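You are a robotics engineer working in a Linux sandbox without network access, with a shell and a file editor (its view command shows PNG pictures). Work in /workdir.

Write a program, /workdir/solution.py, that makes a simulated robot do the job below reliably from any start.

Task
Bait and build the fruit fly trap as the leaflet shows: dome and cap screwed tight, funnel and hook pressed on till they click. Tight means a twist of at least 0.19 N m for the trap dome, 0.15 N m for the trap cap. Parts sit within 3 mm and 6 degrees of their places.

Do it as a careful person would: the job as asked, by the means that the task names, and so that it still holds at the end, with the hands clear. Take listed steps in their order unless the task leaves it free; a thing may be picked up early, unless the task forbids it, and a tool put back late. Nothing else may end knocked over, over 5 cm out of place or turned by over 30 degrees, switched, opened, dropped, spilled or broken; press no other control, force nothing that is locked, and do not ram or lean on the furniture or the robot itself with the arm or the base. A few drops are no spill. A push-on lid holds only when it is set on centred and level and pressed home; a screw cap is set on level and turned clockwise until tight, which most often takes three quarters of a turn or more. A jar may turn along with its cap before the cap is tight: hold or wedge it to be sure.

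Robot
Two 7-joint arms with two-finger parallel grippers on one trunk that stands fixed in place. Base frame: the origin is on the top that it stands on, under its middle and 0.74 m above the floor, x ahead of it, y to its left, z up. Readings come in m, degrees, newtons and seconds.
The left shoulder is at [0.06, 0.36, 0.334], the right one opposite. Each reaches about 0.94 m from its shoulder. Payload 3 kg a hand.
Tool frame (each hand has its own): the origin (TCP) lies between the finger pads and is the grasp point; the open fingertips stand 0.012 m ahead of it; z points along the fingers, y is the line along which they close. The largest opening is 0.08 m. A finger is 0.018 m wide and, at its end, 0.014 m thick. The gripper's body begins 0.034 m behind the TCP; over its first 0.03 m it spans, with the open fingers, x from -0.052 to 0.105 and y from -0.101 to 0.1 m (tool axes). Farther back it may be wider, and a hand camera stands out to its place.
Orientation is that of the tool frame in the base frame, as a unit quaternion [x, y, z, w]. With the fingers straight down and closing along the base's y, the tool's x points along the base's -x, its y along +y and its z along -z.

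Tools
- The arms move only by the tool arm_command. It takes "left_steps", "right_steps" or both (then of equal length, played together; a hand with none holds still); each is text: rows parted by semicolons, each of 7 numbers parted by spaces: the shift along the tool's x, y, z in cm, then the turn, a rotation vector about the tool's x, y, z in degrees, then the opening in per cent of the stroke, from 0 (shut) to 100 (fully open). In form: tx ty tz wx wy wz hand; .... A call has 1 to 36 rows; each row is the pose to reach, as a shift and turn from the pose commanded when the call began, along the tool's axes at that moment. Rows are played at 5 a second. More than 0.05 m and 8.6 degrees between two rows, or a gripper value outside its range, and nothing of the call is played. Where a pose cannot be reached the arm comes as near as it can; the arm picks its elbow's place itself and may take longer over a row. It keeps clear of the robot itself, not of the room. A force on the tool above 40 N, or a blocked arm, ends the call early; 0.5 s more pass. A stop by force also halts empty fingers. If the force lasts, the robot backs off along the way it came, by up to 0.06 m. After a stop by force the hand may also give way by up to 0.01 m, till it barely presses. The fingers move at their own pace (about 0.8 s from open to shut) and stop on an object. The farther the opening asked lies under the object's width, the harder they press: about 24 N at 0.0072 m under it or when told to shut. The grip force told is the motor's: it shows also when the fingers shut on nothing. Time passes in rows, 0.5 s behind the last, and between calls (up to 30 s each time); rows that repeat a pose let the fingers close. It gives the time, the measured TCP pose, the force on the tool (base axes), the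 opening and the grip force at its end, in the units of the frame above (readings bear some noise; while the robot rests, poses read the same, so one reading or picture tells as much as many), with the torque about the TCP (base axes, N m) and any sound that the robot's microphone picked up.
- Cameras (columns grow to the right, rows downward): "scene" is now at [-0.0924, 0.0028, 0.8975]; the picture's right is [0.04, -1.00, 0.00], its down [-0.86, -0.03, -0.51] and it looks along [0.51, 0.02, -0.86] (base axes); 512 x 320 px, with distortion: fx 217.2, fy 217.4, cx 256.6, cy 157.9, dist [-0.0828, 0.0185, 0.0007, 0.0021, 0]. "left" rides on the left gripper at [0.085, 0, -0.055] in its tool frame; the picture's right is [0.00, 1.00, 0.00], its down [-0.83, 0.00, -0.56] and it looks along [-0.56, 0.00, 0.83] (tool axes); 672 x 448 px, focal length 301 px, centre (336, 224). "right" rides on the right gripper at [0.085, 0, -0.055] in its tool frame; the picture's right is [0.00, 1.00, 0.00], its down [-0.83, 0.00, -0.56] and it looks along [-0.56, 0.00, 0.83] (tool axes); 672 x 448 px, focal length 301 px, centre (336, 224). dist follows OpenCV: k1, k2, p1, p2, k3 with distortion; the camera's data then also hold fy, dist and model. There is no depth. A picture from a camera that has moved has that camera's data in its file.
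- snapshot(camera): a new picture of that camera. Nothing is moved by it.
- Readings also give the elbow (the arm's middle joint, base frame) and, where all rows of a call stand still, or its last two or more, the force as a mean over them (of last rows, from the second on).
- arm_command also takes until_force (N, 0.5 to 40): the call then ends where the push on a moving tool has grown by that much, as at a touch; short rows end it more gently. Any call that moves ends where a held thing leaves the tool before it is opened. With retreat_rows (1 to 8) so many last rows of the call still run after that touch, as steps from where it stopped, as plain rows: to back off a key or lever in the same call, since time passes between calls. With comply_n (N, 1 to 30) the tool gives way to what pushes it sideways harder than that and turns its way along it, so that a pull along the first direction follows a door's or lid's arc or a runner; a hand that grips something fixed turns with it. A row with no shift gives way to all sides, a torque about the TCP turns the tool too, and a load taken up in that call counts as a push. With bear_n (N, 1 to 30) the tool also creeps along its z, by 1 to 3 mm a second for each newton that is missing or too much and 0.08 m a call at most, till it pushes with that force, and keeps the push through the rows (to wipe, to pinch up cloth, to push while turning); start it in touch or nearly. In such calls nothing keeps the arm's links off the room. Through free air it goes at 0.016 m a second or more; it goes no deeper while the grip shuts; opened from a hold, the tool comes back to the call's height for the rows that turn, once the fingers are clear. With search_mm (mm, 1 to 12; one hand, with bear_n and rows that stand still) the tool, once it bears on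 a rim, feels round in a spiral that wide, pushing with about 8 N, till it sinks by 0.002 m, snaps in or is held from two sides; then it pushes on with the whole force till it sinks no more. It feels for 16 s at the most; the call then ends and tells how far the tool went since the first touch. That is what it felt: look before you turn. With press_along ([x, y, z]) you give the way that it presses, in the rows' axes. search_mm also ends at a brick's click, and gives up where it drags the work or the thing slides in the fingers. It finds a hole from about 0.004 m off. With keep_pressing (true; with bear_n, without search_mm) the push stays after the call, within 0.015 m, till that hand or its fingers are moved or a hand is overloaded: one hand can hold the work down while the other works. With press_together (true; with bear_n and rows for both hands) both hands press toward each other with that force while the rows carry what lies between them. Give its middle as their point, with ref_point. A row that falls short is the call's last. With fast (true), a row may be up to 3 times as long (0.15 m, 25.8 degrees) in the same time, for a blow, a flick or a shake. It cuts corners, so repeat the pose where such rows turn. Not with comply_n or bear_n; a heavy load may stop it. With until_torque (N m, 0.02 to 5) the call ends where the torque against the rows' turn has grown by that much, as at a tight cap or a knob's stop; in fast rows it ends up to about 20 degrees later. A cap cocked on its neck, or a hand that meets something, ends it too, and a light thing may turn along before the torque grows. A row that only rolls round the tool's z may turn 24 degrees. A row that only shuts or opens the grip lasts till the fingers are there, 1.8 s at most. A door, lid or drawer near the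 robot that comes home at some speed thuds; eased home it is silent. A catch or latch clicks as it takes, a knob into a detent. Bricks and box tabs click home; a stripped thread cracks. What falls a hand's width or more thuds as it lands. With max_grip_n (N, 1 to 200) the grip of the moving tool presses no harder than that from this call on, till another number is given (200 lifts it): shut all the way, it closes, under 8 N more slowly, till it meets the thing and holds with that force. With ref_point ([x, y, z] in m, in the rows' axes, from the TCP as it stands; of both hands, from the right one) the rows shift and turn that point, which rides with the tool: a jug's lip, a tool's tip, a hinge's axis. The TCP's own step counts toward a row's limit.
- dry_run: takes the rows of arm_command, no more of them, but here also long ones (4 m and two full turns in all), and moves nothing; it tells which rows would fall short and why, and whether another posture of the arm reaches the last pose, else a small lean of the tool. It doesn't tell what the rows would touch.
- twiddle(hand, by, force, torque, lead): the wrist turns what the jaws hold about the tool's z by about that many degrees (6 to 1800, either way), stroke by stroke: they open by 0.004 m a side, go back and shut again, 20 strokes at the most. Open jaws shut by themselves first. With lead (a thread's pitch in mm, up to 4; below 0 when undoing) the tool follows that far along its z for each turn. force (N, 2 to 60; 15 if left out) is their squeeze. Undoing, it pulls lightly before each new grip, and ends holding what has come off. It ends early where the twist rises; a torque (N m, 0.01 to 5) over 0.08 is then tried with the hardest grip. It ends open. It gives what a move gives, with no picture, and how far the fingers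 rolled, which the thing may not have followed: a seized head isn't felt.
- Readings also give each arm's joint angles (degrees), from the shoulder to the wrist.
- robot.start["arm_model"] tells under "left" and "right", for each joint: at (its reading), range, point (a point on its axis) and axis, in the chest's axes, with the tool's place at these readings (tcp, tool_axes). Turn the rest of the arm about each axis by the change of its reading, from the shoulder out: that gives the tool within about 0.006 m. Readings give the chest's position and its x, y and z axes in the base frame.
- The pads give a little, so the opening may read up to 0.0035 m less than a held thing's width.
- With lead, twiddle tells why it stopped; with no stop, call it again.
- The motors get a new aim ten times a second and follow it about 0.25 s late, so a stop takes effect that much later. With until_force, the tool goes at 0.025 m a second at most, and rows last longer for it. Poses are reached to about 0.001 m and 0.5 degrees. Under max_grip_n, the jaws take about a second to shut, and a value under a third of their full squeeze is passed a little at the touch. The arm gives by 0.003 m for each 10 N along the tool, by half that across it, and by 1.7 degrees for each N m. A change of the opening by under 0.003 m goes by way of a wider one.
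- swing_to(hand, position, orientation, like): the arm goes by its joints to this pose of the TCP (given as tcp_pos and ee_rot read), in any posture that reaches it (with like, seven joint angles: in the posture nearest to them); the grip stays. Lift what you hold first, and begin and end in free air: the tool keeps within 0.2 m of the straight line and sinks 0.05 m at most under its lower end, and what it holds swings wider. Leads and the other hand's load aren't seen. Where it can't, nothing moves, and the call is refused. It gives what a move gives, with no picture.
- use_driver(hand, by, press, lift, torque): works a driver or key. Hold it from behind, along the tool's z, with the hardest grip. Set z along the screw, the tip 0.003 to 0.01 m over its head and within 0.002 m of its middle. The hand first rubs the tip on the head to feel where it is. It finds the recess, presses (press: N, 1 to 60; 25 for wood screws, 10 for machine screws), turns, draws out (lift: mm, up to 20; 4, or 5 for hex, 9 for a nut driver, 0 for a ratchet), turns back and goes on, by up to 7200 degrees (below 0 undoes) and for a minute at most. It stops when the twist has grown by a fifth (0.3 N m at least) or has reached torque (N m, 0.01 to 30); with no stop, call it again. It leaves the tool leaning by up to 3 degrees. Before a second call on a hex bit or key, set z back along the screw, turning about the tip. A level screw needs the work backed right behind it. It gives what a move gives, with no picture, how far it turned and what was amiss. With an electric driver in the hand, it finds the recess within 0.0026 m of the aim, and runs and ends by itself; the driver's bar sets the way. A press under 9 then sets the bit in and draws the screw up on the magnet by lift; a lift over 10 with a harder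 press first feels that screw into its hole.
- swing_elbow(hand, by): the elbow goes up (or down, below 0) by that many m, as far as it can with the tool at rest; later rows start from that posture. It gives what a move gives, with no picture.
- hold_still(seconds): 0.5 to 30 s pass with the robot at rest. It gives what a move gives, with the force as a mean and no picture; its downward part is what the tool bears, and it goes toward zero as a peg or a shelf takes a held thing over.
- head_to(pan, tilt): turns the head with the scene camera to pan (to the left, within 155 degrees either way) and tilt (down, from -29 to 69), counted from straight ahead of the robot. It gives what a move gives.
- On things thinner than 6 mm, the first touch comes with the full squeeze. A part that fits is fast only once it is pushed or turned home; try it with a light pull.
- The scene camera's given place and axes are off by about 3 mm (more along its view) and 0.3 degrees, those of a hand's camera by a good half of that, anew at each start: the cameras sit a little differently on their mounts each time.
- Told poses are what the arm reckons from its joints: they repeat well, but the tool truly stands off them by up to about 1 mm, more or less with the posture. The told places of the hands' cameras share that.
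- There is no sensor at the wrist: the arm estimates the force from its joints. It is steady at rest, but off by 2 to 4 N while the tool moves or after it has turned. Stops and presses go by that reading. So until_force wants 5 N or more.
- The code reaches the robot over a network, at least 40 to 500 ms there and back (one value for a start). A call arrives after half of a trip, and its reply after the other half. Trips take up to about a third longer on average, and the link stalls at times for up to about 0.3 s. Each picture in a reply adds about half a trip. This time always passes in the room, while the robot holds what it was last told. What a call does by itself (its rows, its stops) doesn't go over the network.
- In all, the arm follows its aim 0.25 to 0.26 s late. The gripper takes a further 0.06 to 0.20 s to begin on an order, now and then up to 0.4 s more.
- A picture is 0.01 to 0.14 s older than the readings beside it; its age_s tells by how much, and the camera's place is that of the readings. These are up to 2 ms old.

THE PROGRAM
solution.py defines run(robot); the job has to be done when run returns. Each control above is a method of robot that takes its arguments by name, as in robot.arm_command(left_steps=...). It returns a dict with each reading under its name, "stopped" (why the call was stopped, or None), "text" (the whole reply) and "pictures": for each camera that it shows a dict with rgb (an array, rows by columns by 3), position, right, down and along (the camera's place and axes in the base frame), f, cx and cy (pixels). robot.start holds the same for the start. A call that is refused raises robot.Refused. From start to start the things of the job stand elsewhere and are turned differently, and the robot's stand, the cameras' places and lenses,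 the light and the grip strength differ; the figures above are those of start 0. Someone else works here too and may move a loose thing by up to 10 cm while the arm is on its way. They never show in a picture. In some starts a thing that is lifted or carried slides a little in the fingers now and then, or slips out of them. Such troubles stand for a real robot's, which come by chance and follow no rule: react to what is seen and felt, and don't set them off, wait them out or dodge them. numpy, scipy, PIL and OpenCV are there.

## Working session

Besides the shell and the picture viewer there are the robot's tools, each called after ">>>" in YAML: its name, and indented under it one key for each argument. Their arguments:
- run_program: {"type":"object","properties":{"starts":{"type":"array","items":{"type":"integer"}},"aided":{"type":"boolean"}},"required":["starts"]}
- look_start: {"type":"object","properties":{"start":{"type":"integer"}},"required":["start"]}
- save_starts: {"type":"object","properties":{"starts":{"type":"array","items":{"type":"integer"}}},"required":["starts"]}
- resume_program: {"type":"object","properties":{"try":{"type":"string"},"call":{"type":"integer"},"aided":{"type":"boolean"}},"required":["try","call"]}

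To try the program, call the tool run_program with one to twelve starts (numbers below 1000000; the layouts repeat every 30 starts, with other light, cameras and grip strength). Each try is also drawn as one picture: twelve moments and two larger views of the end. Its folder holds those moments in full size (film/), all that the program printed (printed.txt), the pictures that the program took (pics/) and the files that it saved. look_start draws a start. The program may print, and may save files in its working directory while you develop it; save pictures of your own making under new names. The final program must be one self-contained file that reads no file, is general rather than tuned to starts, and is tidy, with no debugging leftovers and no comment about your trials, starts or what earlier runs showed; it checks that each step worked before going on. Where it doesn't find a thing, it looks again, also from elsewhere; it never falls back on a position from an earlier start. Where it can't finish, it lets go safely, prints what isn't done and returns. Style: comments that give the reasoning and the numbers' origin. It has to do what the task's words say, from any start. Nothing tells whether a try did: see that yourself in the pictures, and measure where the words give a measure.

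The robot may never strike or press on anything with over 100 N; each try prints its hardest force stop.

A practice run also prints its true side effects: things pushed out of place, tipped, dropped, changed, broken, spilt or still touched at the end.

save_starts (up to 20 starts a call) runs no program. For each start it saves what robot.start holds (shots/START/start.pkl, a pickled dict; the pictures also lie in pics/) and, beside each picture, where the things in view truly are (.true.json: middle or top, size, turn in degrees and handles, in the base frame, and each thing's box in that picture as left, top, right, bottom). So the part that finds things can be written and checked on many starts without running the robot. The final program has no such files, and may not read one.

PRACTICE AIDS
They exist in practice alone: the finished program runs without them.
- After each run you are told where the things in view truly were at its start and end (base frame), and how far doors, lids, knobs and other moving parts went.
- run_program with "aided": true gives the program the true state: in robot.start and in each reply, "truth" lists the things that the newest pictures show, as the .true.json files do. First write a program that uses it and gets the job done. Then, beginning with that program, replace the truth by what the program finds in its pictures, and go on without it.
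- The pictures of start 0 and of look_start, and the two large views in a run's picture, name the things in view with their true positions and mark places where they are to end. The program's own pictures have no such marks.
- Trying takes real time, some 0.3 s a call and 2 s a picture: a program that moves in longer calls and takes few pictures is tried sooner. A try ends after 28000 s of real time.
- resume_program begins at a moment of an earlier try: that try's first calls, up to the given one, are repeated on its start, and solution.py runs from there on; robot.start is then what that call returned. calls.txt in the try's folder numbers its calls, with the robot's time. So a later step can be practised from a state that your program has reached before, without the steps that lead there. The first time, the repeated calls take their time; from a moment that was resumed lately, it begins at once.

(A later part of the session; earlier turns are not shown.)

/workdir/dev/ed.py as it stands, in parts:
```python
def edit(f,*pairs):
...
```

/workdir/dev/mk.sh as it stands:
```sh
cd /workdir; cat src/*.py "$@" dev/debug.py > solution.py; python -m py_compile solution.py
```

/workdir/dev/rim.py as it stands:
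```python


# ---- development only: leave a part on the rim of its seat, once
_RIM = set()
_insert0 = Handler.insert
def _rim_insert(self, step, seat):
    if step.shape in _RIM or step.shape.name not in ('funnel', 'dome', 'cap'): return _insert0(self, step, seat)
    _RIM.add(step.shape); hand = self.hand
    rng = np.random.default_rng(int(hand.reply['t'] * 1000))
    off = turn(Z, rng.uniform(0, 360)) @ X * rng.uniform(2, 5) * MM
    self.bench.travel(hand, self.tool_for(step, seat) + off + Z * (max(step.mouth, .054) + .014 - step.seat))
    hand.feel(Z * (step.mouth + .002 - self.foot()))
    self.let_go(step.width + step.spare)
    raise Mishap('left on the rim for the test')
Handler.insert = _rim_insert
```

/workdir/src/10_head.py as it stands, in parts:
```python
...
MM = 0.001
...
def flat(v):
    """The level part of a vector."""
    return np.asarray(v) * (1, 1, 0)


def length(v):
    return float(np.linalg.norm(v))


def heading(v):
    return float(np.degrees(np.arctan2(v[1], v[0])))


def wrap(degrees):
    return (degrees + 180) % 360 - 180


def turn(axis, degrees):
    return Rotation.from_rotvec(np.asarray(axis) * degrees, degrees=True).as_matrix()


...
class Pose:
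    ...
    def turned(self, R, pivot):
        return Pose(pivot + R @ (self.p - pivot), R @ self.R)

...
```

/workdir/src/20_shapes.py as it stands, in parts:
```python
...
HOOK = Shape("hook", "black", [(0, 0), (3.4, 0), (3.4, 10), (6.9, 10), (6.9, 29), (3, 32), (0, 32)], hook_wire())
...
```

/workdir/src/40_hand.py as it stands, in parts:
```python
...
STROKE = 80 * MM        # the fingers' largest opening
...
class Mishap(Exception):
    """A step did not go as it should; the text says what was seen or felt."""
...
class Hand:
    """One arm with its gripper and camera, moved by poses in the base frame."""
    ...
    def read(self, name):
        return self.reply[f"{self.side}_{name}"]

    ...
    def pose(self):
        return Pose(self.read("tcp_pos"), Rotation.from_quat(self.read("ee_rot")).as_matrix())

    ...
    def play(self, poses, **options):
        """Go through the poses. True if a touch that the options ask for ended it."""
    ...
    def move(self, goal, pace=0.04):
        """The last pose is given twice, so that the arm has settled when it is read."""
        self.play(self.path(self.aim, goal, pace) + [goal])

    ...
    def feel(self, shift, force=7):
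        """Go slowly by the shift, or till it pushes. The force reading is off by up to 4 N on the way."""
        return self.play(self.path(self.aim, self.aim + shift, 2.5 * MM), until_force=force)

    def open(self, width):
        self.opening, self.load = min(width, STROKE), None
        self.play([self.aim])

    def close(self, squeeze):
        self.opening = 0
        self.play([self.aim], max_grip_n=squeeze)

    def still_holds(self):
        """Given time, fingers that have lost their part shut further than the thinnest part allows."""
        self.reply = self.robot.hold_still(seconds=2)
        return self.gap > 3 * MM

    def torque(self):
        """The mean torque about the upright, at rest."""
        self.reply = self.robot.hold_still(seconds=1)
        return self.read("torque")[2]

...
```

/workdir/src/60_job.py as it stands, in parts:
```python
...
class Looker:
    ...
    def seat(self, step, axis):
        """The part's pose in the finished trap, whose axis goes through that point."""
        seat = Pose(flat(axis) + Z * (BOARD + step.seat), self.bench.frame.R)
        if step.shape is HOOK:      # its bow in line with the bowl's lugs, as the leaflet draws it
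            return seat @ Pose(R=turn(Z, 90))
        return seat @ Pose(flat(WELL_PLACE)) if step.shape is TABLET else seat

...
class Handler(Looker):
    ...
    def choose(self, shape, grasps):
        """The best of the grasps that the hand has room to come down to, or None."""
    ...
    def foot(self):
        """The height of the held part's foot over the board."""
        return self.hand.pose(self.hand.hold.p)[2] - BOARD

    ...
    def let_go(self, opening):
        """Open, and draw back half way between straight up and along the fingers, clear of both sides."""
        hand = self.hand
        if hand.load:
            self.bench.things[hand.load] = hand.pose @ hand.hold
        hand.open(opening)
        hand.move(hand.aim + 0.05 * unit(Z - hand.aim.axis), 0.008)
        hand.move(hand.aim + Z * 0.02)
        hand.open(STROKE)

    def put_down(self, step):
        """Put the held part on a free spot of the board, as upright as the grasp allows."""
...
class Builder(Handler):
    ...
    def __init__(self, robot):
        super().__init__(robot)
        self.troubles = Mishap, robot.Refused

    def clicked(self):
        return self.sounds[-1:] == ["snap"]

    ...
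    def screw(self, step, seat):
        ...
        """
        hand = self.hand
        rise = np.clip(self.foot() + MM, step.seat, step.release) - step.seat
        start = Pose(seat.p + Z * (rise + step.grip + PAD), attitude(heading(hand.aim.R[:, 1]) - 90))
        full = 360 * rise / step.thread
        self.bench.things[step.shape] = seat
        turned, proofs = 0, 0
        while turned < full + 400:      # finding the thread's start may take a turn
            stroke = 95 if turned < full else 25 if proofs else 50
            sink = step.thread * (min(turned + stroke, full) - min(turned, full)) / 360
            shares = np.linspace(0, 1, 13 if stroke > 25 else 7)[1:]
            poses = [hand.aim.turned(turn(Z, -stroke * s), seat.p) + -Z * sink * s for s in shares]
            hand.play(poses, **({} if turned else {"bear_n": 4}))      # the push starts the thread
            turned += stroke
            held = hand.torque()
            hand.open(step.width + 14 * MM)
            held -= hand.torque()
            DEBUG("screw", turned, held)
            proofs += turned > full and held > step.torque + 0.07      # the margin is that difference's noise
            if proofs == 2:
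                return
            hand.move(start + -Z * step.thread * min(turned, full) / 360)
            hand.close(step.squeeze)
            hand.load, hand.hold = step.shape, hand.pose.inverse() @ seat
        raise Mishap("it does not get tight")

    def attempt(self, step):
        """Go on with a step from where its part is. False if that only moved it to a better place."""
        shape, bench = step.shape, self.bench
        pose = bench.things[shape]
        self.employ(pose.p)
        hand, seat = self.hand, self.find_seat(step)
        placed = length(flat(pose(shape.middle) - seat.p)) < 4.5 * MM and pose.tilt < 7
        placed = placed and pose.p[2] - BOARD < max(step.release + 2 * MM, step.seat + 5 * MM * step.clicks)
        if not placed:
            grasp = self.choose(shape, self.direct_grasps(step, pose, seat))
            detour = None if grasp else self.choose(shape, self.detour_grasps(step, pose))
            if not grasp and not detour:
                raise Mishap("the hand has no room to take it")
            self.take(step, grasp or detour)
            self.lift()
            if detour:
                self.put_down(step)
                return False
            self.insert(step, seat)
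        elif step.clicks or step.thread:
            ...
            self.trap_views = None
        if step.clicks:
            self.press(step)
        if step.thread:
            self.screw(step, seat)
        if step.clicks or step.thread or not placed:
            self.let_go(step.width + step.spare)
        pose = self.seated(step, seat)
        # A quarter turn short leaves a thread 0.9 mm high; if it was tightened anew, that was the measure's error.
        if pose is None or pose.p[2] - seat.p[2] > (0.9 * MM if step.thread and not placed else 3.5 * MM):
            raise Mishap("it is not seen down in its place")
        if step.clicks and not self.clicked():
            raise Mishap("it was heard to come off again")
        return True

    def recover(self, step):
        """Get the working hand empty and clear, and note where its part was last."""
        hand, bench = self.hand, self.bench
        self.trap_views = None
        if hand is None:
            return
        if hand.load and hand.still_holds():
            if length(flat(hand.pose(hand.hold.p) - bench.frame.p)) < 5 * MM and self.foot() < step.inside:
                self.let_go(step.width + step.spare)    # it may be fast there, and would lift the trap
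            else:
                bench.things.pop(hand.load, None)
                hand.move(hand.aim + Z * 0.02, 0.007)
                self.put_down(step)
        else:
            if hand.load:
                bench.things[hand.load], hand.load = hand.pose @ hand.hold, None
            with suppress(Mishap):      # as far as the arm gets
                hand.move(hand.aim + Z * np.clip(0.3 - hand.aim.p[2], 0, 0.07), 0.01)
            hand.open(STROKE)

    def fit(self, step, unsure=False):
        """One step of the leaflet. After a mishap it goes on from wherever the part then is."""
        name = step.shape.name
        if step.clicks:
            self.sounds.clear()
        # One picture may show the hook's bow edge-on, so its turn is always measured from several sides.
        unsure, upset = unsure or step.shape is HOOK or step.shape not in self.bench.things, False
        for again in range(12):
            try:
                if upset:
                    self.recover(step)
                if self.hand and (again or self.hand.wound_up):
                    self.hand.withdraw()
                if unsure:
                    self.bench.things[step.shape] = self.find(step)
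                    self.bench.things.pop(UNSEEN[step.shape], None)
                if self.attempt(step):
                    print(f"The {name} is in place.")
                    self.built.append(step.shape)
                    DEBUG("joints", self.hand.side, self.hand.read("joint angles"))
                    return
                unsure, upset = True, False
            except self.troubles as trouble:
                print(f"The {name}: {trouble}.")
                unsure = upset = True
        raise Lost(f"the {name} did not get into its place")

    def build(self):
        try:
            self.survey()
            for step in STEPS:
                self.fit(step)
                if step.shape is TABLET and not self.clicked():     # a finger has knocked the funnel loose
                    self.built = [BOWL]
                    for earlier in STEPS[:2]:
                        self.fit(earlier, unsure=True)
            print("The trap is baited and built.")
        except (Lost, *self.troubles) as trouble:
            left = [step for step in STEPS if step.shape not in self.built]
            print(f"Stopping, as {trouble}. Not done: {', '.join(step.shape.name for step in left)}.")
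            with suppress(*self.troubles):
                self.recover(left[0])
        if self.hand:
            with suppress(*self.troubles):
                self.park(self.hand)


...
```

View /tmp/a.png

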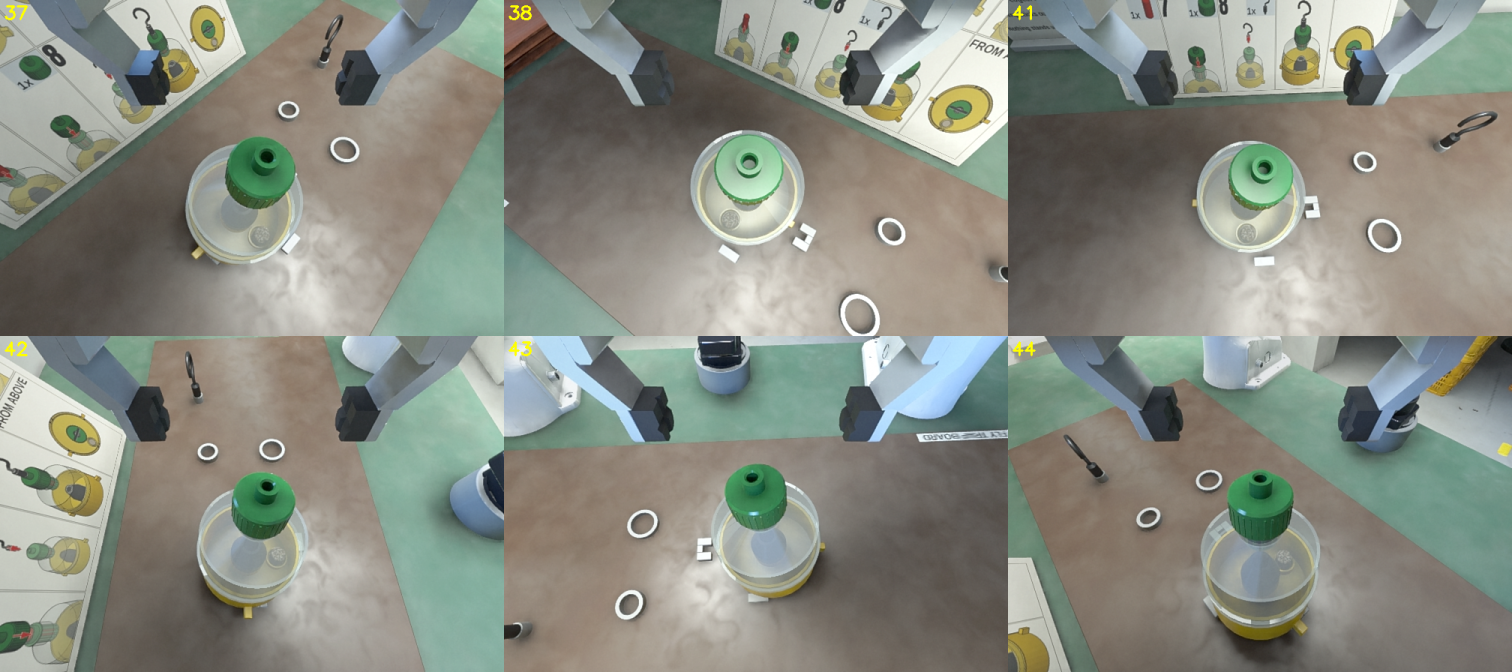

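```bash
cd /workdir; cp solution.py /tmp/sol_keep.py; cat > solution.py <<'EOF'
def run(robot):
    s = robot.start
    print({k: s[k] for k in s if k.startswith('left_') and 'joint' not in k})
    r = robot.snapshot(camera='scene')
    for t in r['truth']:
        if t['name'] in ('trap bowl', 'trap cap'): print(t['name'], t['centre'], t['yaw'], t['tilt'])
EOF
```

```text
(no output)
```

>>> resume_program:
  try: "028_start41"
  call: 274
  aided: true

```text
start 41: the program ran to its end; ended at 479 s after 1 calls; force stops 0; side effects: trap cap is still touched; picture: runs/029_start41/film.png
truly, at the start (base frame, m): yeast tablet middle [0.405, 0.2, 0.017], turned -90.0 degrees; lure basket middle [0.305, -0.11, 0.033], turned -90.0 degrees; lure stick middle [0.405, -0.11, 0.031], turned -90.0 degrees; entry funnel middle [0.305, 0.2, 0.026], turned -90.0 degrees; trap dome middle [0.385, 0.33, 0.052], turned -90.0 degrees; trap cap middle [0.325, -0.21, 0.027], turned -90.0 degrees; hanging hook middle [0.425, -0.23, 0.051], turned -90.0 degrees; fly trap leaflet middle [0.643, 0.043, 0.133], turned -91.0 degrees; trap bowl middle [0.345, 0.04, 0.033], turned -90.0 degrees; fly trap board middle [0.345, 0.04, 0.01], turned -90.0 degrees
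truly, at the end (base frame, m): yeast tablet middle [0.309, 0.04, 0.023], turned -74.0 degrees; lure stick middle [0.35, 0.04, 0.128], turned -91.0 degrees; trap dome middle [0.347, 0.041, 0.096], turned 0.0 degrees; hanging hook middle [0.425, -0.23, 0.051], turned -90.0 degrees; trap bowl middle [0.346, 0.041, 0.034], turned -90.0 degrees; fly trap board middle [0.345, 0.04, 0.01], turned -90.0 degrees; fly trap leaflet middle [0.643, 0.043, 0.133], turned -91.0 degrees
{'left_tcp_pos': [0.3465, 0.0412, 0.1467], 'left_ee_rot': [0.206, 0.978, -0.001, -0.002], 'left_wrist_force': [-2.7, -0.3, 0.2], 'left_mean force': [-2.71, -0.33, 0.2], 'left_torque': [0.17, -0.04, 0.8], 'left_finger_gap': 0.0438, 'left_finger_force': 22.3, 'left_elbow': [0.115, 0.2979, 0.6501]}
trap bowl [0.346, 0.041, 0.034] -90.0 2
```

>>> resume_program:
  try: "028_start41"
  call: 276
  aided: true

```text
start 41: the program ran to its end; ended at 481 s after 1 calls; force stops 0; side effects: trap cap is still touched; picture: runs/030_start41/film.png
truly, at the start (base frame, m): yeast tablet middle [0.405, 0.2, 0.017], turned -90.0 degrees; lure basket middle [0.305, -0.11, 0.033], turned -90.0 degrees; lure stick middle [0.405, -0.11, 0.031], turned -90.0 degrees; entry funnel middle [0.305, 0.2, 0.026], turned -90.0 degrees; trap dome middle [0.385, 0.33, 0.052], turned -90.0 degrees; trap cap middle [0.325, -0.21, 0.027], turned -90.0 degrees; hanging hook middle [0.425, -0.23, 0.051], turned -90.0 degrees; fly trap leaflet middle [0.643, 0.043, 0.133], turned -91.0 degrees; trap bowl middle [0.345, 0.04, 0.033], turned -90.0 degrees; fly trap board middle [0.345, 0.04, 0.01], turned -90.0 degrees
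truly, at the end (base frame, m): yeast tablet middle [0.309, 0.04, 0.026], turned -73.0 degrees; lure basket middle [0.352, 0.046, 0.129], turned -88.0 degrees; lure stick middle [0.353, 0.045, 0.13], turned -90.0 degrees; entry funnel middle [0.347, 0.042, 0.047], turned -90.0 degrees; trap dome middle [0.349, 0.044, 0.098], turned 0.0 degrees; trap cap middle [0.352, 0.046, 0.151], turned 177.0 degrees; hanging hook middle [0.425, -0.23, 0.051], turned -90.0 degrees; trap bowl middle [0.346, 0.042, 0.037], turned -90.0 degrees; fly trap board middle [0.345, 0.04, 0.01], turned -90.0 degrees; fly trap leaflet middle [0.643, 0.043, 0.133], turned -91.0 degrees
{'left_tcp_pos': [0.3463, 0.0411, 0.1473], 'left_ee_rot': [0.216, 0.976, 0.0, -0.001], 'left_wrist_force': [-3.8, -0.5, 2.8], 'left_mean force': [-4.0, -0.41, 2.71], 'left_torque': [0.34, -0.13, 0.19], 'left_finger_gap': 0.0589, 'left_finger_force': 0.1, 'left_elbow': [0.115, 0.2989, 0.6501]}
trap cap [0.352, 0.046, 0.151] 177.0 4
trap bowl [0.346, 0.042, 0.037] -90.0 4
```

```bash
cd /workdir; cat > /tmp/exp_head.py <<'EOF'

def DEBUG(*a): pass
def show(robot, h, tag):
    r = robot.snapshot(camera='scene'); o = []
    for t in r['truth']:
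        if t['name'] in ('trap bowl', 'trap cap', 'trap dome'): o.append('%s %s y%s t%s' % (t['name'][5:], [round(c * 1000) for c in t['centre']], t['yaw'], t['tilt']))
    print(tag, *o, 'F', r[h.side + '_wrist_force'], 'T', r[h.side + '_torque'][2], 'yaw %.1f' % heading(h.pose.R[:, 1]))
EOF
cat > /tmp/exp.py <<'EOF'
def run(robot):
    h = Hand(robot, 'left', []); h.opening = 0
    show(robot, h, 'held')
    h.play([h.aim.turned(turn(Z, 3), h.aim.p)] * 2); show(robot, h, 'back')
    h.open(0.0586); show(robot, h, 'open')
    h.open(0.08); show(robot, h, 'wide')
    robot.hold_still(seconds=3); show(robot, h, 'later')
EOF
cat src/[1-5]*.py /tmp/exp_head.py /tmp/exp.py > solution.py; diff <(sed -n '/def screw/,/def attempt/p' runs/025_start30/solution.py 2>/dev/null || ls runs | grep 025) <(sed -n '/def screw/,/def attempt/p' src/60_job.py)
```

```text
13c13
<         while turned < full + 500:
---
>         while turned < full + 400:      # finding the thread's start may take a turn
28a29
>             hand.load, hand.hold = step.shape, hand.pose.inverse() @ seat
```

>>> resume_program:
  try: "028_start41"
  call: 274
  aided: true

```text
start 41: the program crashed; ended at 479 s after 1 calls; force stops 0; side effects: trap cap is still touched; picture: runs/031_start41/film.png
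truly, at the start (base frame, m): yeast tablet middle [0.405, 0.2, 0.017], turned -90.0 degrees; lure basket middle [0.305, -0.11, 0.033], turned -90.0 degrees; lure stick middle [0.405, -0.11, 0.031], turned -90.0 degrees; entry funnel middle [0.305, 0.2, 0.026], turned -90.0 degrees; trap dome middle [0.385, 0.33, 0.052], turned -90.0 degrees; trap cap middle [0.325, -0.21, 0.027], turned -90.0 degrees; hanging hook middle [0.425, -0.23, 0.051], turned -90.0 degrees; fly trap leaflet middle [0.643, 0.043, 0.133], turned -91.0 degrees; trap bowl middle [0.345, 0.04, 0.033], turned -90.0 degrees; fly trap board middle [0.345, 0.04, 0.01], turned -90.0 degrees
truly, at the end (base frame, m): yeast tablet middle [0.309, 0.04, 0.023], turned -74.0 degrees; lure basket middle [0.349, 0.041, 0.127], turned -88.0 degrees; lure stick middle [0.35, 0.04, 0.128], turned -91.0 degrees; entry funnel middle [0.346, 0.041, 0.045], turned -90.0 degrees; trap dome middle [0.347, 0.041, 0.096], turned 0.0 degrees; trap cap middle [0.349, 0.04, 0.149], turned 176.0 degrees; hanging hook middle [0.425, -0.23, 0.051], turned -90.0 degrees; trap bowl middle [0.346, 0.041, 0.034], turned -90.0 degrees; fly trap board middle [0.345, 0.04, 0.01], turned -90.0 degrees; fly trap leaflet middle [0.643, 0.043, 0.133], turned -91.0 degrees
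Traceback (most recent call last):
  File "solution.py", line 865, in run
    show(robot, h, 'held')
    ~~~~^^^^^^^^^^^^^^^^^^
  File "solution.py", line 862, in show
    print(tag, *o, 'F', r[h.side + '_wrist_force'], 'T', r[h.side + '_torque'][2], 'yaw %.1f' % heading(h.pose.R[:, 1]))
                        ~^^^^^^^^^^^^^^^^^^^^^^^^^
KeyError: 'left_wrist_force'
```

```bash
cd /workdir; sed -i "s/    print(tag, \*o/    r = h.reply; print(tag, *o/" /tmp/exp_head.py; cat src/[1-5]*.py /tmp/exp_head.py /tmp/exp.py > solution.py
```

```text
(no output)
```

>>> resume_program:
  try: "028_start41"
  call: 274
  aided: true

```text
start 41: the program ran to its end; ended at 487 s after 9 calls; force stops 0; side effects: none; picture: runs/032_start41/film.png
truly, at the start (base frame, m): yeast tablet middle [0.405, 0.2, 0.017], turned -90.0 degrees; lure basket middle [0.305, -0.11, 0.033], turned -90.0 degrees; lure stick middle [0.405, -0.11, 0.031], turned -90.0 degrees; entry funnel middle [0.305, 0.2, 0.026], turned -90.0 degrees; trap dome middle [0.385, 0.33, 0.052], turned -90.0 degrees; trap cap middle [0.325, -0.21, 0.027], turned -90.0 degrees; hanging hook middle [0.425, -0.23, 0.051], turned -90.0 degrees; fly trap leaflet middle [0.643, 0.043, 0.133], turned -91.0 degrees; trap bowl middle [0.345, 0.04, 0.033], turned -90.0 degrees; fly trap board middle [0.345, 0.04, 0.01], turned -90.0 degrees
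truly, at the end (base frame, m): yeast tablet middle [0.309, 0.039, 0.025], turned -73.0 degrees; lure basket middle [0.338, 0.051, 0.131], turned -87.0 degrees; lure stick middle [0.338, 0.051, 0.132], turned -89.0 degrees; entry funnel middle [0.343, 0.043, 0.05], turned -89.0 degrees; trap dome middle [0.34, 0.048, 0.1], turned 1.0 degrees; trap cap middle [0.336, 0.053, 0.153], turned 178.0 degrees; hanging hook middle [0.425, -0.23, 0.051], turned -90.0 degrees; trap bowl middle [0.344, 0.042, 0.039], turned -90.0 degrees; fly trap board middle [0.345, 0.04, 0.01], turned -90.0 degrees; fly trap leaflet middle [0.643, 0.043, 0.133], turned -91.0 degrees
held dome [347, 41, 96] y0.0 t2 cap [349, 40, 149] y176.0 t2 bowl [346, 41, 34] y-90.0 t2 F [-2.7, -0.3, 0.2] T 0.8 yaw 66.2
back dome [347, 40, 96] y1.0 t1 cap [348, 40, 149] y178.0 t1 bowl [346, 40, 34] y-90.0 t1 F [-3.3, -0.6, 0.4] T 0.1 yaw 67.5
open dome [349, 44, 98] y1.0 t4 cap [351, 47, 150] y177.0 t4 bowl [346, 42, 36] y-90.0 t4 F [-2.5, -1.1, 2.4] T 0.09 yaw 68.0
wide dome [340, 48, 100] y1.0 t7 cap [336, 53, 153] y178.0 t7 bowl [344, 42, 39] y-90.0 t7 F [-2.3, 0.3, 0.0] T 0.1 yaw 68.0
later dome [340, 48, 100] y1.0 t7 cap [336, 53, 153] y178.0 t7 bowl [344, 42, 39] y-90.0 t7 F [-2.3, 0.3, 0.0] T 0.1 yaw 68.0
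```

```bash
cd /workdir; cat > /tmp/exp.py <<'EOF'
def run(robot):
    h = Hand(robot, 'left', []); h.opening = 0
    start = h.aim; turned = 0; n = 0
    for k in range(9):
        t0 = h.torque()
        h.play([h.aim.turned(turn(Z, -a), h.aim.p) for a in (2, 4)], **({} if k else dict(bear_n=4)))
        t1 = h.read('torque')[2]; y0 = heading(h.pose.R[:, 1])
        hit = h.play([h.aim.turned(turn(Z, -a), h.aim.p) + -Z * a / 360 * 0.0035 * (turned < 450) for a in np.linspace(0, 90, 19)[1:]], until_torque=0.2)
        d = wrap(y0 - heading(h.pose.R[:, 1])); turned += d + 4
        t2 = h.torque(); h.open(0.0586); t3 = h.torque()
        print(k, 'turned %.0f %.0f' % (d, turned), hit, t0, t1, t2, t3, 'held %.2f' % (t2 - t3), robot.hold_still(seconds=.5)['t'])
        if hit and not n: print(h.reply['stopped']); n = 1
        h.move(start + -Z * 0.0035 * min(turned, 450) / 360); h.close(22)
    h.open(0.08); show(robot, h, 'end')
EOF
cat src/[1-5]*.py /tmp/exp_head.py /tmp/exp.py > solution.py
```

```text
(no output)
```

>>> resume_program:
  try: "028_start41"
  call: 242
  aided: true

```text
start 41: the program ran to its end; ended at 553 s after 83 calls; force stops 0; side effects: none; picture: runs/033_start41/film.png
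truly, at the start (base frame, m): yeast tablet middle [0.405, 0.2, 0.017], turned -90.0 degrees; lure basket middle [0.305, -0.11, 0.033], turned -90.0 degrees; lure stick middle [0.405, -0.11, 0.031], turned -90.0 degrees; entry funnel middle [0.305, 0.2, 0.026], turned -90.0 degrees; trap dome middle [0.385, 0.33, 0.052], turned -90.0 degrees; trap cap middle [0.325, -0.21, 0.027], turned -90.0 degrees; hanging hook middle [0.425, -0.23, 0.051], turned -90.0 degrees; fly trap leaflet middle [0.643, 0.043, 0.133], turned -91.0 degrees; trap bowl middle [0.345, 0.04, 0.033], turned -90.0 degrees; fly trap board middle [0.345, 0.04, 0.01], turned -90.0 degrees
truly, at the end (base frame, m): yeast tablet middle [0.308, 0.04, 0.021], turned -74.0 degrees; lure stick middle [0.347, 0.04, 0.127], turned -91.0 degrees; trap dome middle [0.345, 0.041, 0.094], turned 1.0 degrees; hanging hook middle [0.425, -0.23, 0.051], turned -90.0 degrees; trap bowl middle [0.345, 0.041, 0.033], turned -89.0 degrees; fly trap board middle [0.345, 0.04, 0.01], turned -90.0 degrees; fly trap leaflet middle [0.643, 0.043, 0.133], turned -91.0 degrees
0 turned 72 76 True 0.07 0.14 0.24 0.27 held -0.03 425.5
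None
1 turned 83 162 True -0.22 0.06 0.13 0.11 held 0.02 443.3
2 turned 31 197 True -0.07 -0.13 0.04 0.07 held -0.03 458.8
3 turned 90 292 False -0.19 0.13 0.06 0.08 held -0.02 476.5
4 turned 12 307 True -0.16 -0.25 0.04 0.16 held -0.12 491.1
5 turned 15 327 True 0.28 0.08 0.14 0.16 held -0.02 504.2
6 turned 61 392 True -0.1 0.1 0.24 0.21 held 0.03 520.3
7 turned 13 409 True -0.06 -0.12 0.25 0.31 held -0.06 534.7
8 turned 34 447 True 0.18 0.28 -0.18 -0.14 held -0.04 548.3
end dome [345, 41, 94] y1.0 t0 bowl [345, 41, 33] y-89.0 t0 F [0.3, 0.3, 0.8] T -0.1 yaw 90.1
```

```bash
cd /workdir; cat > /tmp/exp.py <<'EOF'
def run(robot):
    h = Hand(robot, 'left', []); h.opening = 0
    h.open(0.0446 + 0.004); show(robot, h, 'open4')
    for k in range(3):
        h.play([h.aim.turned(turn(Z, 8), h.aim.p)] * 2); show(robot, h, 'back')
    h.open(0.0586); show(robot, h, 'open')
    h.open(0.08); show(robot, h, 'wide')
EOF
cat src/[1-5]*.py /tmp/exp_head.py /tmp/exp.py > solution.py
```

```text
(no output)
```

>>> resume_program:
  try: "028_start41"
  call: 274
  aided: true

```text
start 41: the program ran to its end; ended at 487 s after 12 calls; force stops 0; side effects: none; picture: runs/034_start41/film.png
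truly, at the start (base frame, m): yeast tablet middle [0.405, 0.2, 0.017], turned -90.0 degrees; lure basket middle [0.305, -0.11, 0.033], turned -90.0 degrees; lure stick middle [0.405, -0.11, 0.031], turned -90.0 degrees; entry funnel middle [0.305, 0.2, 0.026], turned -90.0 degrees; trap dome middle [0.385, 0.33, 0.052], turned -90.0 degrees; trap cap middle [0.325, -0.21, 0.027], turned -90.0 degrees; hanging hook middle [0.425, -0.23, 0.051], turned -90.0 degrees; fly trap leaflet middle [0.643, 0.043, 0.133], turned -91.0 degrees; trap bowl middle [0.345, 0.04, 0.033], turned -90.0 degrees; fly trap board middle [0.345, 0.04, 0.01], turned -90.0 degrees
truly, at the end (base frame, m): yeast tablet middle [0.309, 0.04, 0.021], turned -73.0 degrees; lure basket middle [0.345, 0.04, 0.125], turned -89.0 degrees; lure stick middle [0.344, 0.039, 0.127], turned -91.0 degrees; entry funnel middle [0.346, 0.041, 0.044], turned -90.0 degrees; trap dome middle [0.346, 0.041, 0.094], turned 0.0 degrees; trap cap middle [0.346, 0.041, 0.147], turned 177.0 degrees; hanging hook middle [0.425, -0.23, 0.051], turned -90.0 degrees; trap bowl middle [0.346, 0.041, 0.033], turned -90.0 degrees; fly trap board middle [0.345, 0.04, 0.01], turned -90.0 degrees; fly trap leaflet middle [0.643, 0.043, 0.133], turned -91.0 degrees
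open4 dome [348, 42, 96] y0.0 t2 cap [350, 42, 149] y177.0 t2 bowl [346, 41, 35] y-90.0 t2 F [-4.0, -0.2, 1.0] T 0.2 yaw 65.0
back dome [346, 42, 96] y0.0 t1 cap [347, 43, 149] y177.0 t1 bowl [346, 41, 34] y-90.0 t1 F [-1.1, -0.9, -1.5] T 0.0 yaw 73.0
back dome [346, 41, 94] y0.0 t0 cap [346, 41, 147] y177.0 t0 bowl [346, 41, 33] y-90.0 t0 F [-2.3, 0.9, 0.9] T 0.18 yaw 80.9
back dome [346, 41, 94] y0.0 t0 cap [346, 41, 147] y177.0 t0 bowl [346, 41, 33] y-90.0 t0 F [-1.6, -0.8, 0.9] T 0.0 yaw 88.9
open dome [346, 41, 94] y0.0 t0 cap [346, 41, 147] y177.0 t0 bowl [346, 41, 33] y-90.0 t0 F [-1.6, -0.7, 0.6] T 0.01 yaw 88.7
wide dome [346, 41, 94] y0.0 t0 cap [346, 41, 147] y177.0 t0 bowl [346, 41, 33] y-90.0 t0 F [-1.3, -0.8, 0.5] T 0.01 yaw 88.7
```

```bash
cd /workdir/dev; cat fin.py; python fin.py 025 | cut -c1-200; python fin.py 028 | cut -c1-200; cat ed.py; grep -h ' screw ' ../runs/02[58]_*/debug.txt | awk '{print $6}' | sort -n | awk '{a[NR]=$1} END{for(i=1;i<=NR;i++) if(a[i]>0.11) printf "%s ", a[i]; print NR, a[1]}'
```

```text
# end state and troubles of the last batch(es), from the logged truth
import sys,glob,pickle,re,numpy as np
b=sys.argv[1] if len(sys.argv)>1 else sorted(glob.glob('/workdir/runs/*'))[-1].split('/')[-1][:3]
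for d in sorted(glob.glob(f'/workdir/runs/{b}_*')):
    L=open(d+'/debug.txt').read().splitlines()
    out=[re.sub(r'^(\d+) v\d+ \d+s (PRINT)? *',r'\1 ',l)[:100] for l in L if re.search('PRINT|!|Error|follow',l) and 'is in place' not in l][:7]
    dz={l.split()[4][:3]:re.findall(r'\[([^\]]*)\]',l)[-1].split()[2] for l in L if ' seated ' in l}
    print(d.split('_')[-1],L[-1].split()[2],'pecks',sum(' down ' in l for l in L)-7,' '.join(k+v for k,v in dz.items()),'|','; '.join(o for o in out if 'baited' not in o),'OK' if any('baited' in l for l in L) else 'FAILED')
start16 634s pecks 1 fun0.4 tab-0.9 dom0.4 bas0.2 sti1.8 cap0.1 hoo0.9 | 289 The cap: it is not seen down in its place. OK
start17 537s pecks 0 fun0.9 tab2.2 dom0.2 bas-0.1 sti-0.4 cap0.3 hoo-0.3 |  OK
start18 632s pecks 0 fun0.2 tab1.6 dom-0. bas0.6 sti0.5 cap0.1 hoo1. |  OK
start19 651s pecks 2 fun0.2 tab-0.3 dom0.4 bas-0.1 sti0.5 cap0.4 hoo-0.5 |  OK
start30 549s pecks 0 fun-0.3 tab0.8 dom0.1 bas0.3 sti0.8 cap0.8 hoo0.6 |  OK
start31 1925s pecks -1 fun-0.1 tab-0.2 dom0.1 bas0.7 sti1.7 cap7.5 | 220 The cap: it is not where it was.; 365 The cap: it does not get tight.; 388 ! ['stopped in row 4 (left hand): the force on the t
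start32 675s pecks 3 fun0.2 tab-0.5 dom0. bas0.8 sti0.5 cap-0.1 hoo1.2 |  OK
start33 616s pecks 0 fun0.1 tab-0.7 dom0. bas0.4 sti0.9 cap0.4 hoo-0.2 |  OK
start34 622s pecks 0 fun-0.5 tab-1.1 dom-0.2 bas0.2 sti-0.2 cap0.1 hoo1.2 | 169 The basket: the fingers did not close on it. OK
start35 679s pecks 0 fun0.8 tab-5.1 dom-0. bas0.1 sti0.3 cap0.1 hoo0. |  OK
start36 556s pecks 0 fun-0. tab-3.4 dom0.1 bas0.6 sti0.2 cap0.6 hoo-0.3 |  OK
start37 573s pecks 1 fun0.6 tab0.1 dom0.3 bas0.5 sti0.6 cap0.7 hoo0.4 | 82 The tablet: it is not seen down in its place. OK
start38 657s pecks 0 fun0.9 tab-0.3 dom0.4 bas0.3 sti1. cap0.1 hoo0.8 |  OK
start39 656s pecks 0 fun0.1 tab0.1 dom0.7 bas1. sti0.7 cap0.5 hoo1.2 |  OK
start40 564s pecks 0 fun-0.4 tab0.1 dom0.2 bas0.7 sti0.9 cap0.5 hoo1. |  OK
start41 673s pecks 0 fun0. tab0.3 dom-0. bas0.5 sti0.7 cap7.1 | 286 The cap: it is not seen down in its place.; 321 ! ['stopped in row 16 (left hand): the force on the tool passed its limit at 40 N (t
start42 794s pecks 17 fun0.2 tab-0.2 dom0.2 bas0.3 sti0.7 cap7.6 | 309 The cap: it is not seen down in its place.; 434 The cap: it does not go in.; 439 ! ['stopped in row 16 (left hand): the force on 
start43 699s pecks 0 fun-0.1 tab-0.6 dom0.3 bas0.7 sti1.1 cap0.5 hoo0.5 |  OK
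start44 641s pecks 0 fun0.5 tab-0.5 dom0.1 bas0.4 sti0.7 cap0.1 hoo1. |  OK
start45 602s pecks 0 fun0.6 tab1. dom0.1 bas0.8 sti0.6 cap0.8 hoo1.2 |  OK
start46 759s pecks 1 fun0.8 tab1.1 dom0. bas0.6 sti0.7 cap0.8 hoo-0.1 | 52 The tablet: it is not where it was.; 320 The cap: it is not seen down in its place. OK
start47 593s pecks 0 fun-0.1 tab-0.4 dom0. bas0.9 sti0.8 cap0.7 hoo0.7 |  OK
start48 603s pecks 0 fun-0.2 tab1.7 dom-0. bas-0.2 sti-0.1 cap0.1 hoo0.1 |  OK
start49 690s pecks 0 fun-2.8 tab-0.3 dom-0. bas-0.5 sti0.5 cap-0.2 hoo0.1 | 23 follow tablet 0.25 [402.8 199.1   8. ] ERR[-2.2 -0.9  0. ]; 56 The tablet: it is not where it was. OK
def edit(f,*pairs):
    f='/workdir/src/'+f; s=open(f).read()
    for a,b in pairs:
        if isinstance(a,tuple):
            i=s.index(a[0]); j=s.index(a[1],i) if a[1] else len(s); s=s[:i]+b+s[j:]
        else:
            assert s.count(a)==1,(f,a,s.count(a)); s=s.replace(a,b)
    open(f,'w').write(s)
0.12 0.12 0.13 0.13 0.14 0.16 0.16 0.16 0.16 0.18 0.18 0.18 0.20 0.24 0.24 0.24 0.25 0.25 0.25 0.25 0.25 0.25 0.26 0.27 0.27 0.27 0.27 0.28 0.28 0.29 0.29 0.29 0.29 0.29 0.30 0.30 0.31 0.31 0.31 0.31 0.32 0.32 0.32 0.32 0.32 0.33 0.33 0.33 0.33 0.33 0.33 0.34 0.34 0.34 0.35 0.35 0.36 0.36 0.36 0.36 0.36 0.37 0.37 0.37 0.37 0.37 0.38 0.39 0.39 0.39 0.40 0.40 0.40 0.40 0.41 0.41 0.41 0.41 0.42 0.42 0.42 0.42 0.42 0.43 0.43 0.43 0.43 0.44 0.44 0.45 0.45 0.45 0.45 0.46 0.47 0.47 0.48 0.48 0.49 0.49 0.49 0.50 0.52 0.52 0.53 0.55 0.55 0.55 0.57 0.58 0.59 0.61 0.61 0.61 0.62 0.62 0.62 0.62 0.68 0.69 275 -0.30
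```

```bash
cd /workdir/dev; cat > /tmp/e.py <<'EOF'
from ed import edit
edit('60_job.py',
("""            stroke = 95 if turned < full else 25 if proofs else 50
""","""            stroke = 95 if turned < full else 15 if proofs else 50
"""),
("13 if stroke > 25 else 7","13 if stroke > 15 else 5"),
("""            hand.open(step.width + 14 * MM)
            held -= hand.torque()
            DEBUG("screw", turned, held)
            proofs += turned > full and held > step.torque + 0.07      # the margin is that difference's noise
            if proofs == 2:
                return
""","""            hand.open(step.width + 4 * MM)
            held -= hand.torque()
            DEBUG("screw", turned, held)
            # A pad that has slipped round the part can cling to it, and would tip the trap. Turning back frees it.
            hand.move(hand.aim.turned(turn(Z, 23), seat.p))
            hand.open(step.width + 14 * MM)
            proofs += turned > full and held > step.torque + 0.07      # the margin is that difference's noise
            if proofs == 2:
                self.tight.add(step.shape)
                return
"""),
("""        self.troubles = Mishap, robot.Refused
""","""        self.troubles = Mishap, robot.Refused
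        self.tight = set()      # the parts that have been screwed tight
"""),
("""        if not placed:
            grasp = self.choose(""","""        if not placed:
            if shape in self.tight or step.clicks and self.clicked():   # lifting it would lift the trap
                raise Mishap("it is fast on the trap, but not seen in its place")
            grasp = self.choose("""),
("""        # A quarter turn short leaves a thread 0.9 mm high; if it was tightened anew, that was the measure's error.
        if pose is None or pose.p[2] - seat.p[2] > (0.9 * MM if step.thread and not placed else 3.5 * MM):
""","""        # Heights measure up to 1.2 mm high, 2.2 mm on the small parts. A thread that was tightened anew is trusted.
        if pose is None or pose.p[2] - seat.p[2] > (1.3 * MM if step.thread and not placed else 2.7 * MM):
"""),
(("    def recover(self, step):","        else:\n            if hand.load:"),
'''    def recover(self, step, at_once=False):
        """Get the working hand empty and clear, and note where its part was last.

        A held part is taken to a free spot; if it has to go at once, it is set down right where it is.
        """
        hand, bench = self.hand, self.bench
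        self.trap_views = None
        if hand is None:
            return
        if hand.load and hand.still_holds():
            bench.things.pop(hand.load, None)
            if length(flat(hand.pose(hand.hold.p) - bench.frame.p)) < 5 * MM and self.foot() < step.inside:
                self.let_go(step.width + step.spare)    # it may be fast there, and would lift the trap
            elif at_once:
                with suppress(Mishap):
                    hand.feel(-Z * self.foot(), 6)
                self.let_go(STROKE)
            else:
                hand.move(hand.aim + Z * 0.02, 0.007)
                self.put_down(step)
'''),
(("        unsure, upset = unsure or","                if self.hand and (again"),
'''        unsure = unsure or step.shape is HOOK or step.shape not in self.bench.things
        mishaps = 0     # since the hand was last clear
        for again in range(12):
            try:
                if mishaps:
                    self.recover(step, at_once=mishaps > 2)
                mishaps = 0
'''),
("""                unsure, upset = True, False
            except self.troubles as trouble:
                print(f"The {name}: {trouble}.")
                unsure = upset = True
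""","""            except self.troubles as trouble:
                print(f"The {name}: {trouble}.")
                mishaps += 1
            unsure = True
"""),
("""            with suppress(*self.troubles):
                self.recover(left[0])
""","""            for at_once in (False, True):
                with suppress(*self.troubles):
                    self.recover(left[0], at_once)
                    break
"""),
)
EOF
PYTHONPATH=. python /tmp/e.py; cd ..; sh dev/mk.sh; python -c "import solution"; sed -n '/    def fit(/,/def run/p' src/60_job.py; grep -n "recover" dev/drop.py dev/rim.py
```

```text
    def fit(self, step, unsure=False):
        """One step of the leaflet. After a mishap it goes on from wherever the part then is."""
        name = step.shape.name
        if step.clicks:
            self.sounds.clear()
        # One picture may show the hook's bow edge-on, so its turn is always measured from several sides.
        unsure = unsure or step.shape is HOOK or step.shape not in self.bench.things
        mishaps = 0     # since the hand was last clear
        for again in range(12):
            try:
                if mishaps:
                    self.recover(step, at_once=mishaps > 2)
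                mishaps = 0
                if self.hand and (again or self.hand.wound_up):
                    self.hand.withdraw()
                if unsure:
                    self.bench.things[step.shape] = self.find(step)
                    self.bench.things.pop(UNSEEN[step.shape], None)
                if self.attempt(step):
                    print(f"The {name} is in place.")
                    self.built.append(step.shape)
                    DEBUG("joints", self.hand.side, self.hand.read("joint angles"))
                    return
            except self.troubles as trouble:
                print(f"The {name}: {trouble}.")
                mishaps += 1
            unsure = True
        raise Lost(f"the {name} did not get into its place")

    def build(self):
        try:
            self.survey()
            for step in STEPS:
                self.fit(step)
                if step.shape is TABLET and not self.clicked():     # a finger has knocked the funnel loose
                    self.built = [BOWL]
                    for earlier in STEPS[:2]:
                        self.fit(earlier, unsure=True)
            print("The trap is baited and built.")
        except (Lost, *self.troubles) as trouble:
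            left = [step for step in STEPS if step.shape not in self.built]
            print(f"Stopping, as {trouble}. Not done: {', '.join(step.shape.name for step in left)}.")
            for at_once in (False, True):
                with suppress(*self.troubles):
                    self.recover(left[0], at_once)
                    break
        if self.hand:
            with suppress(*self.troubles):
                self.park(self.hand)


def run(robot):
```

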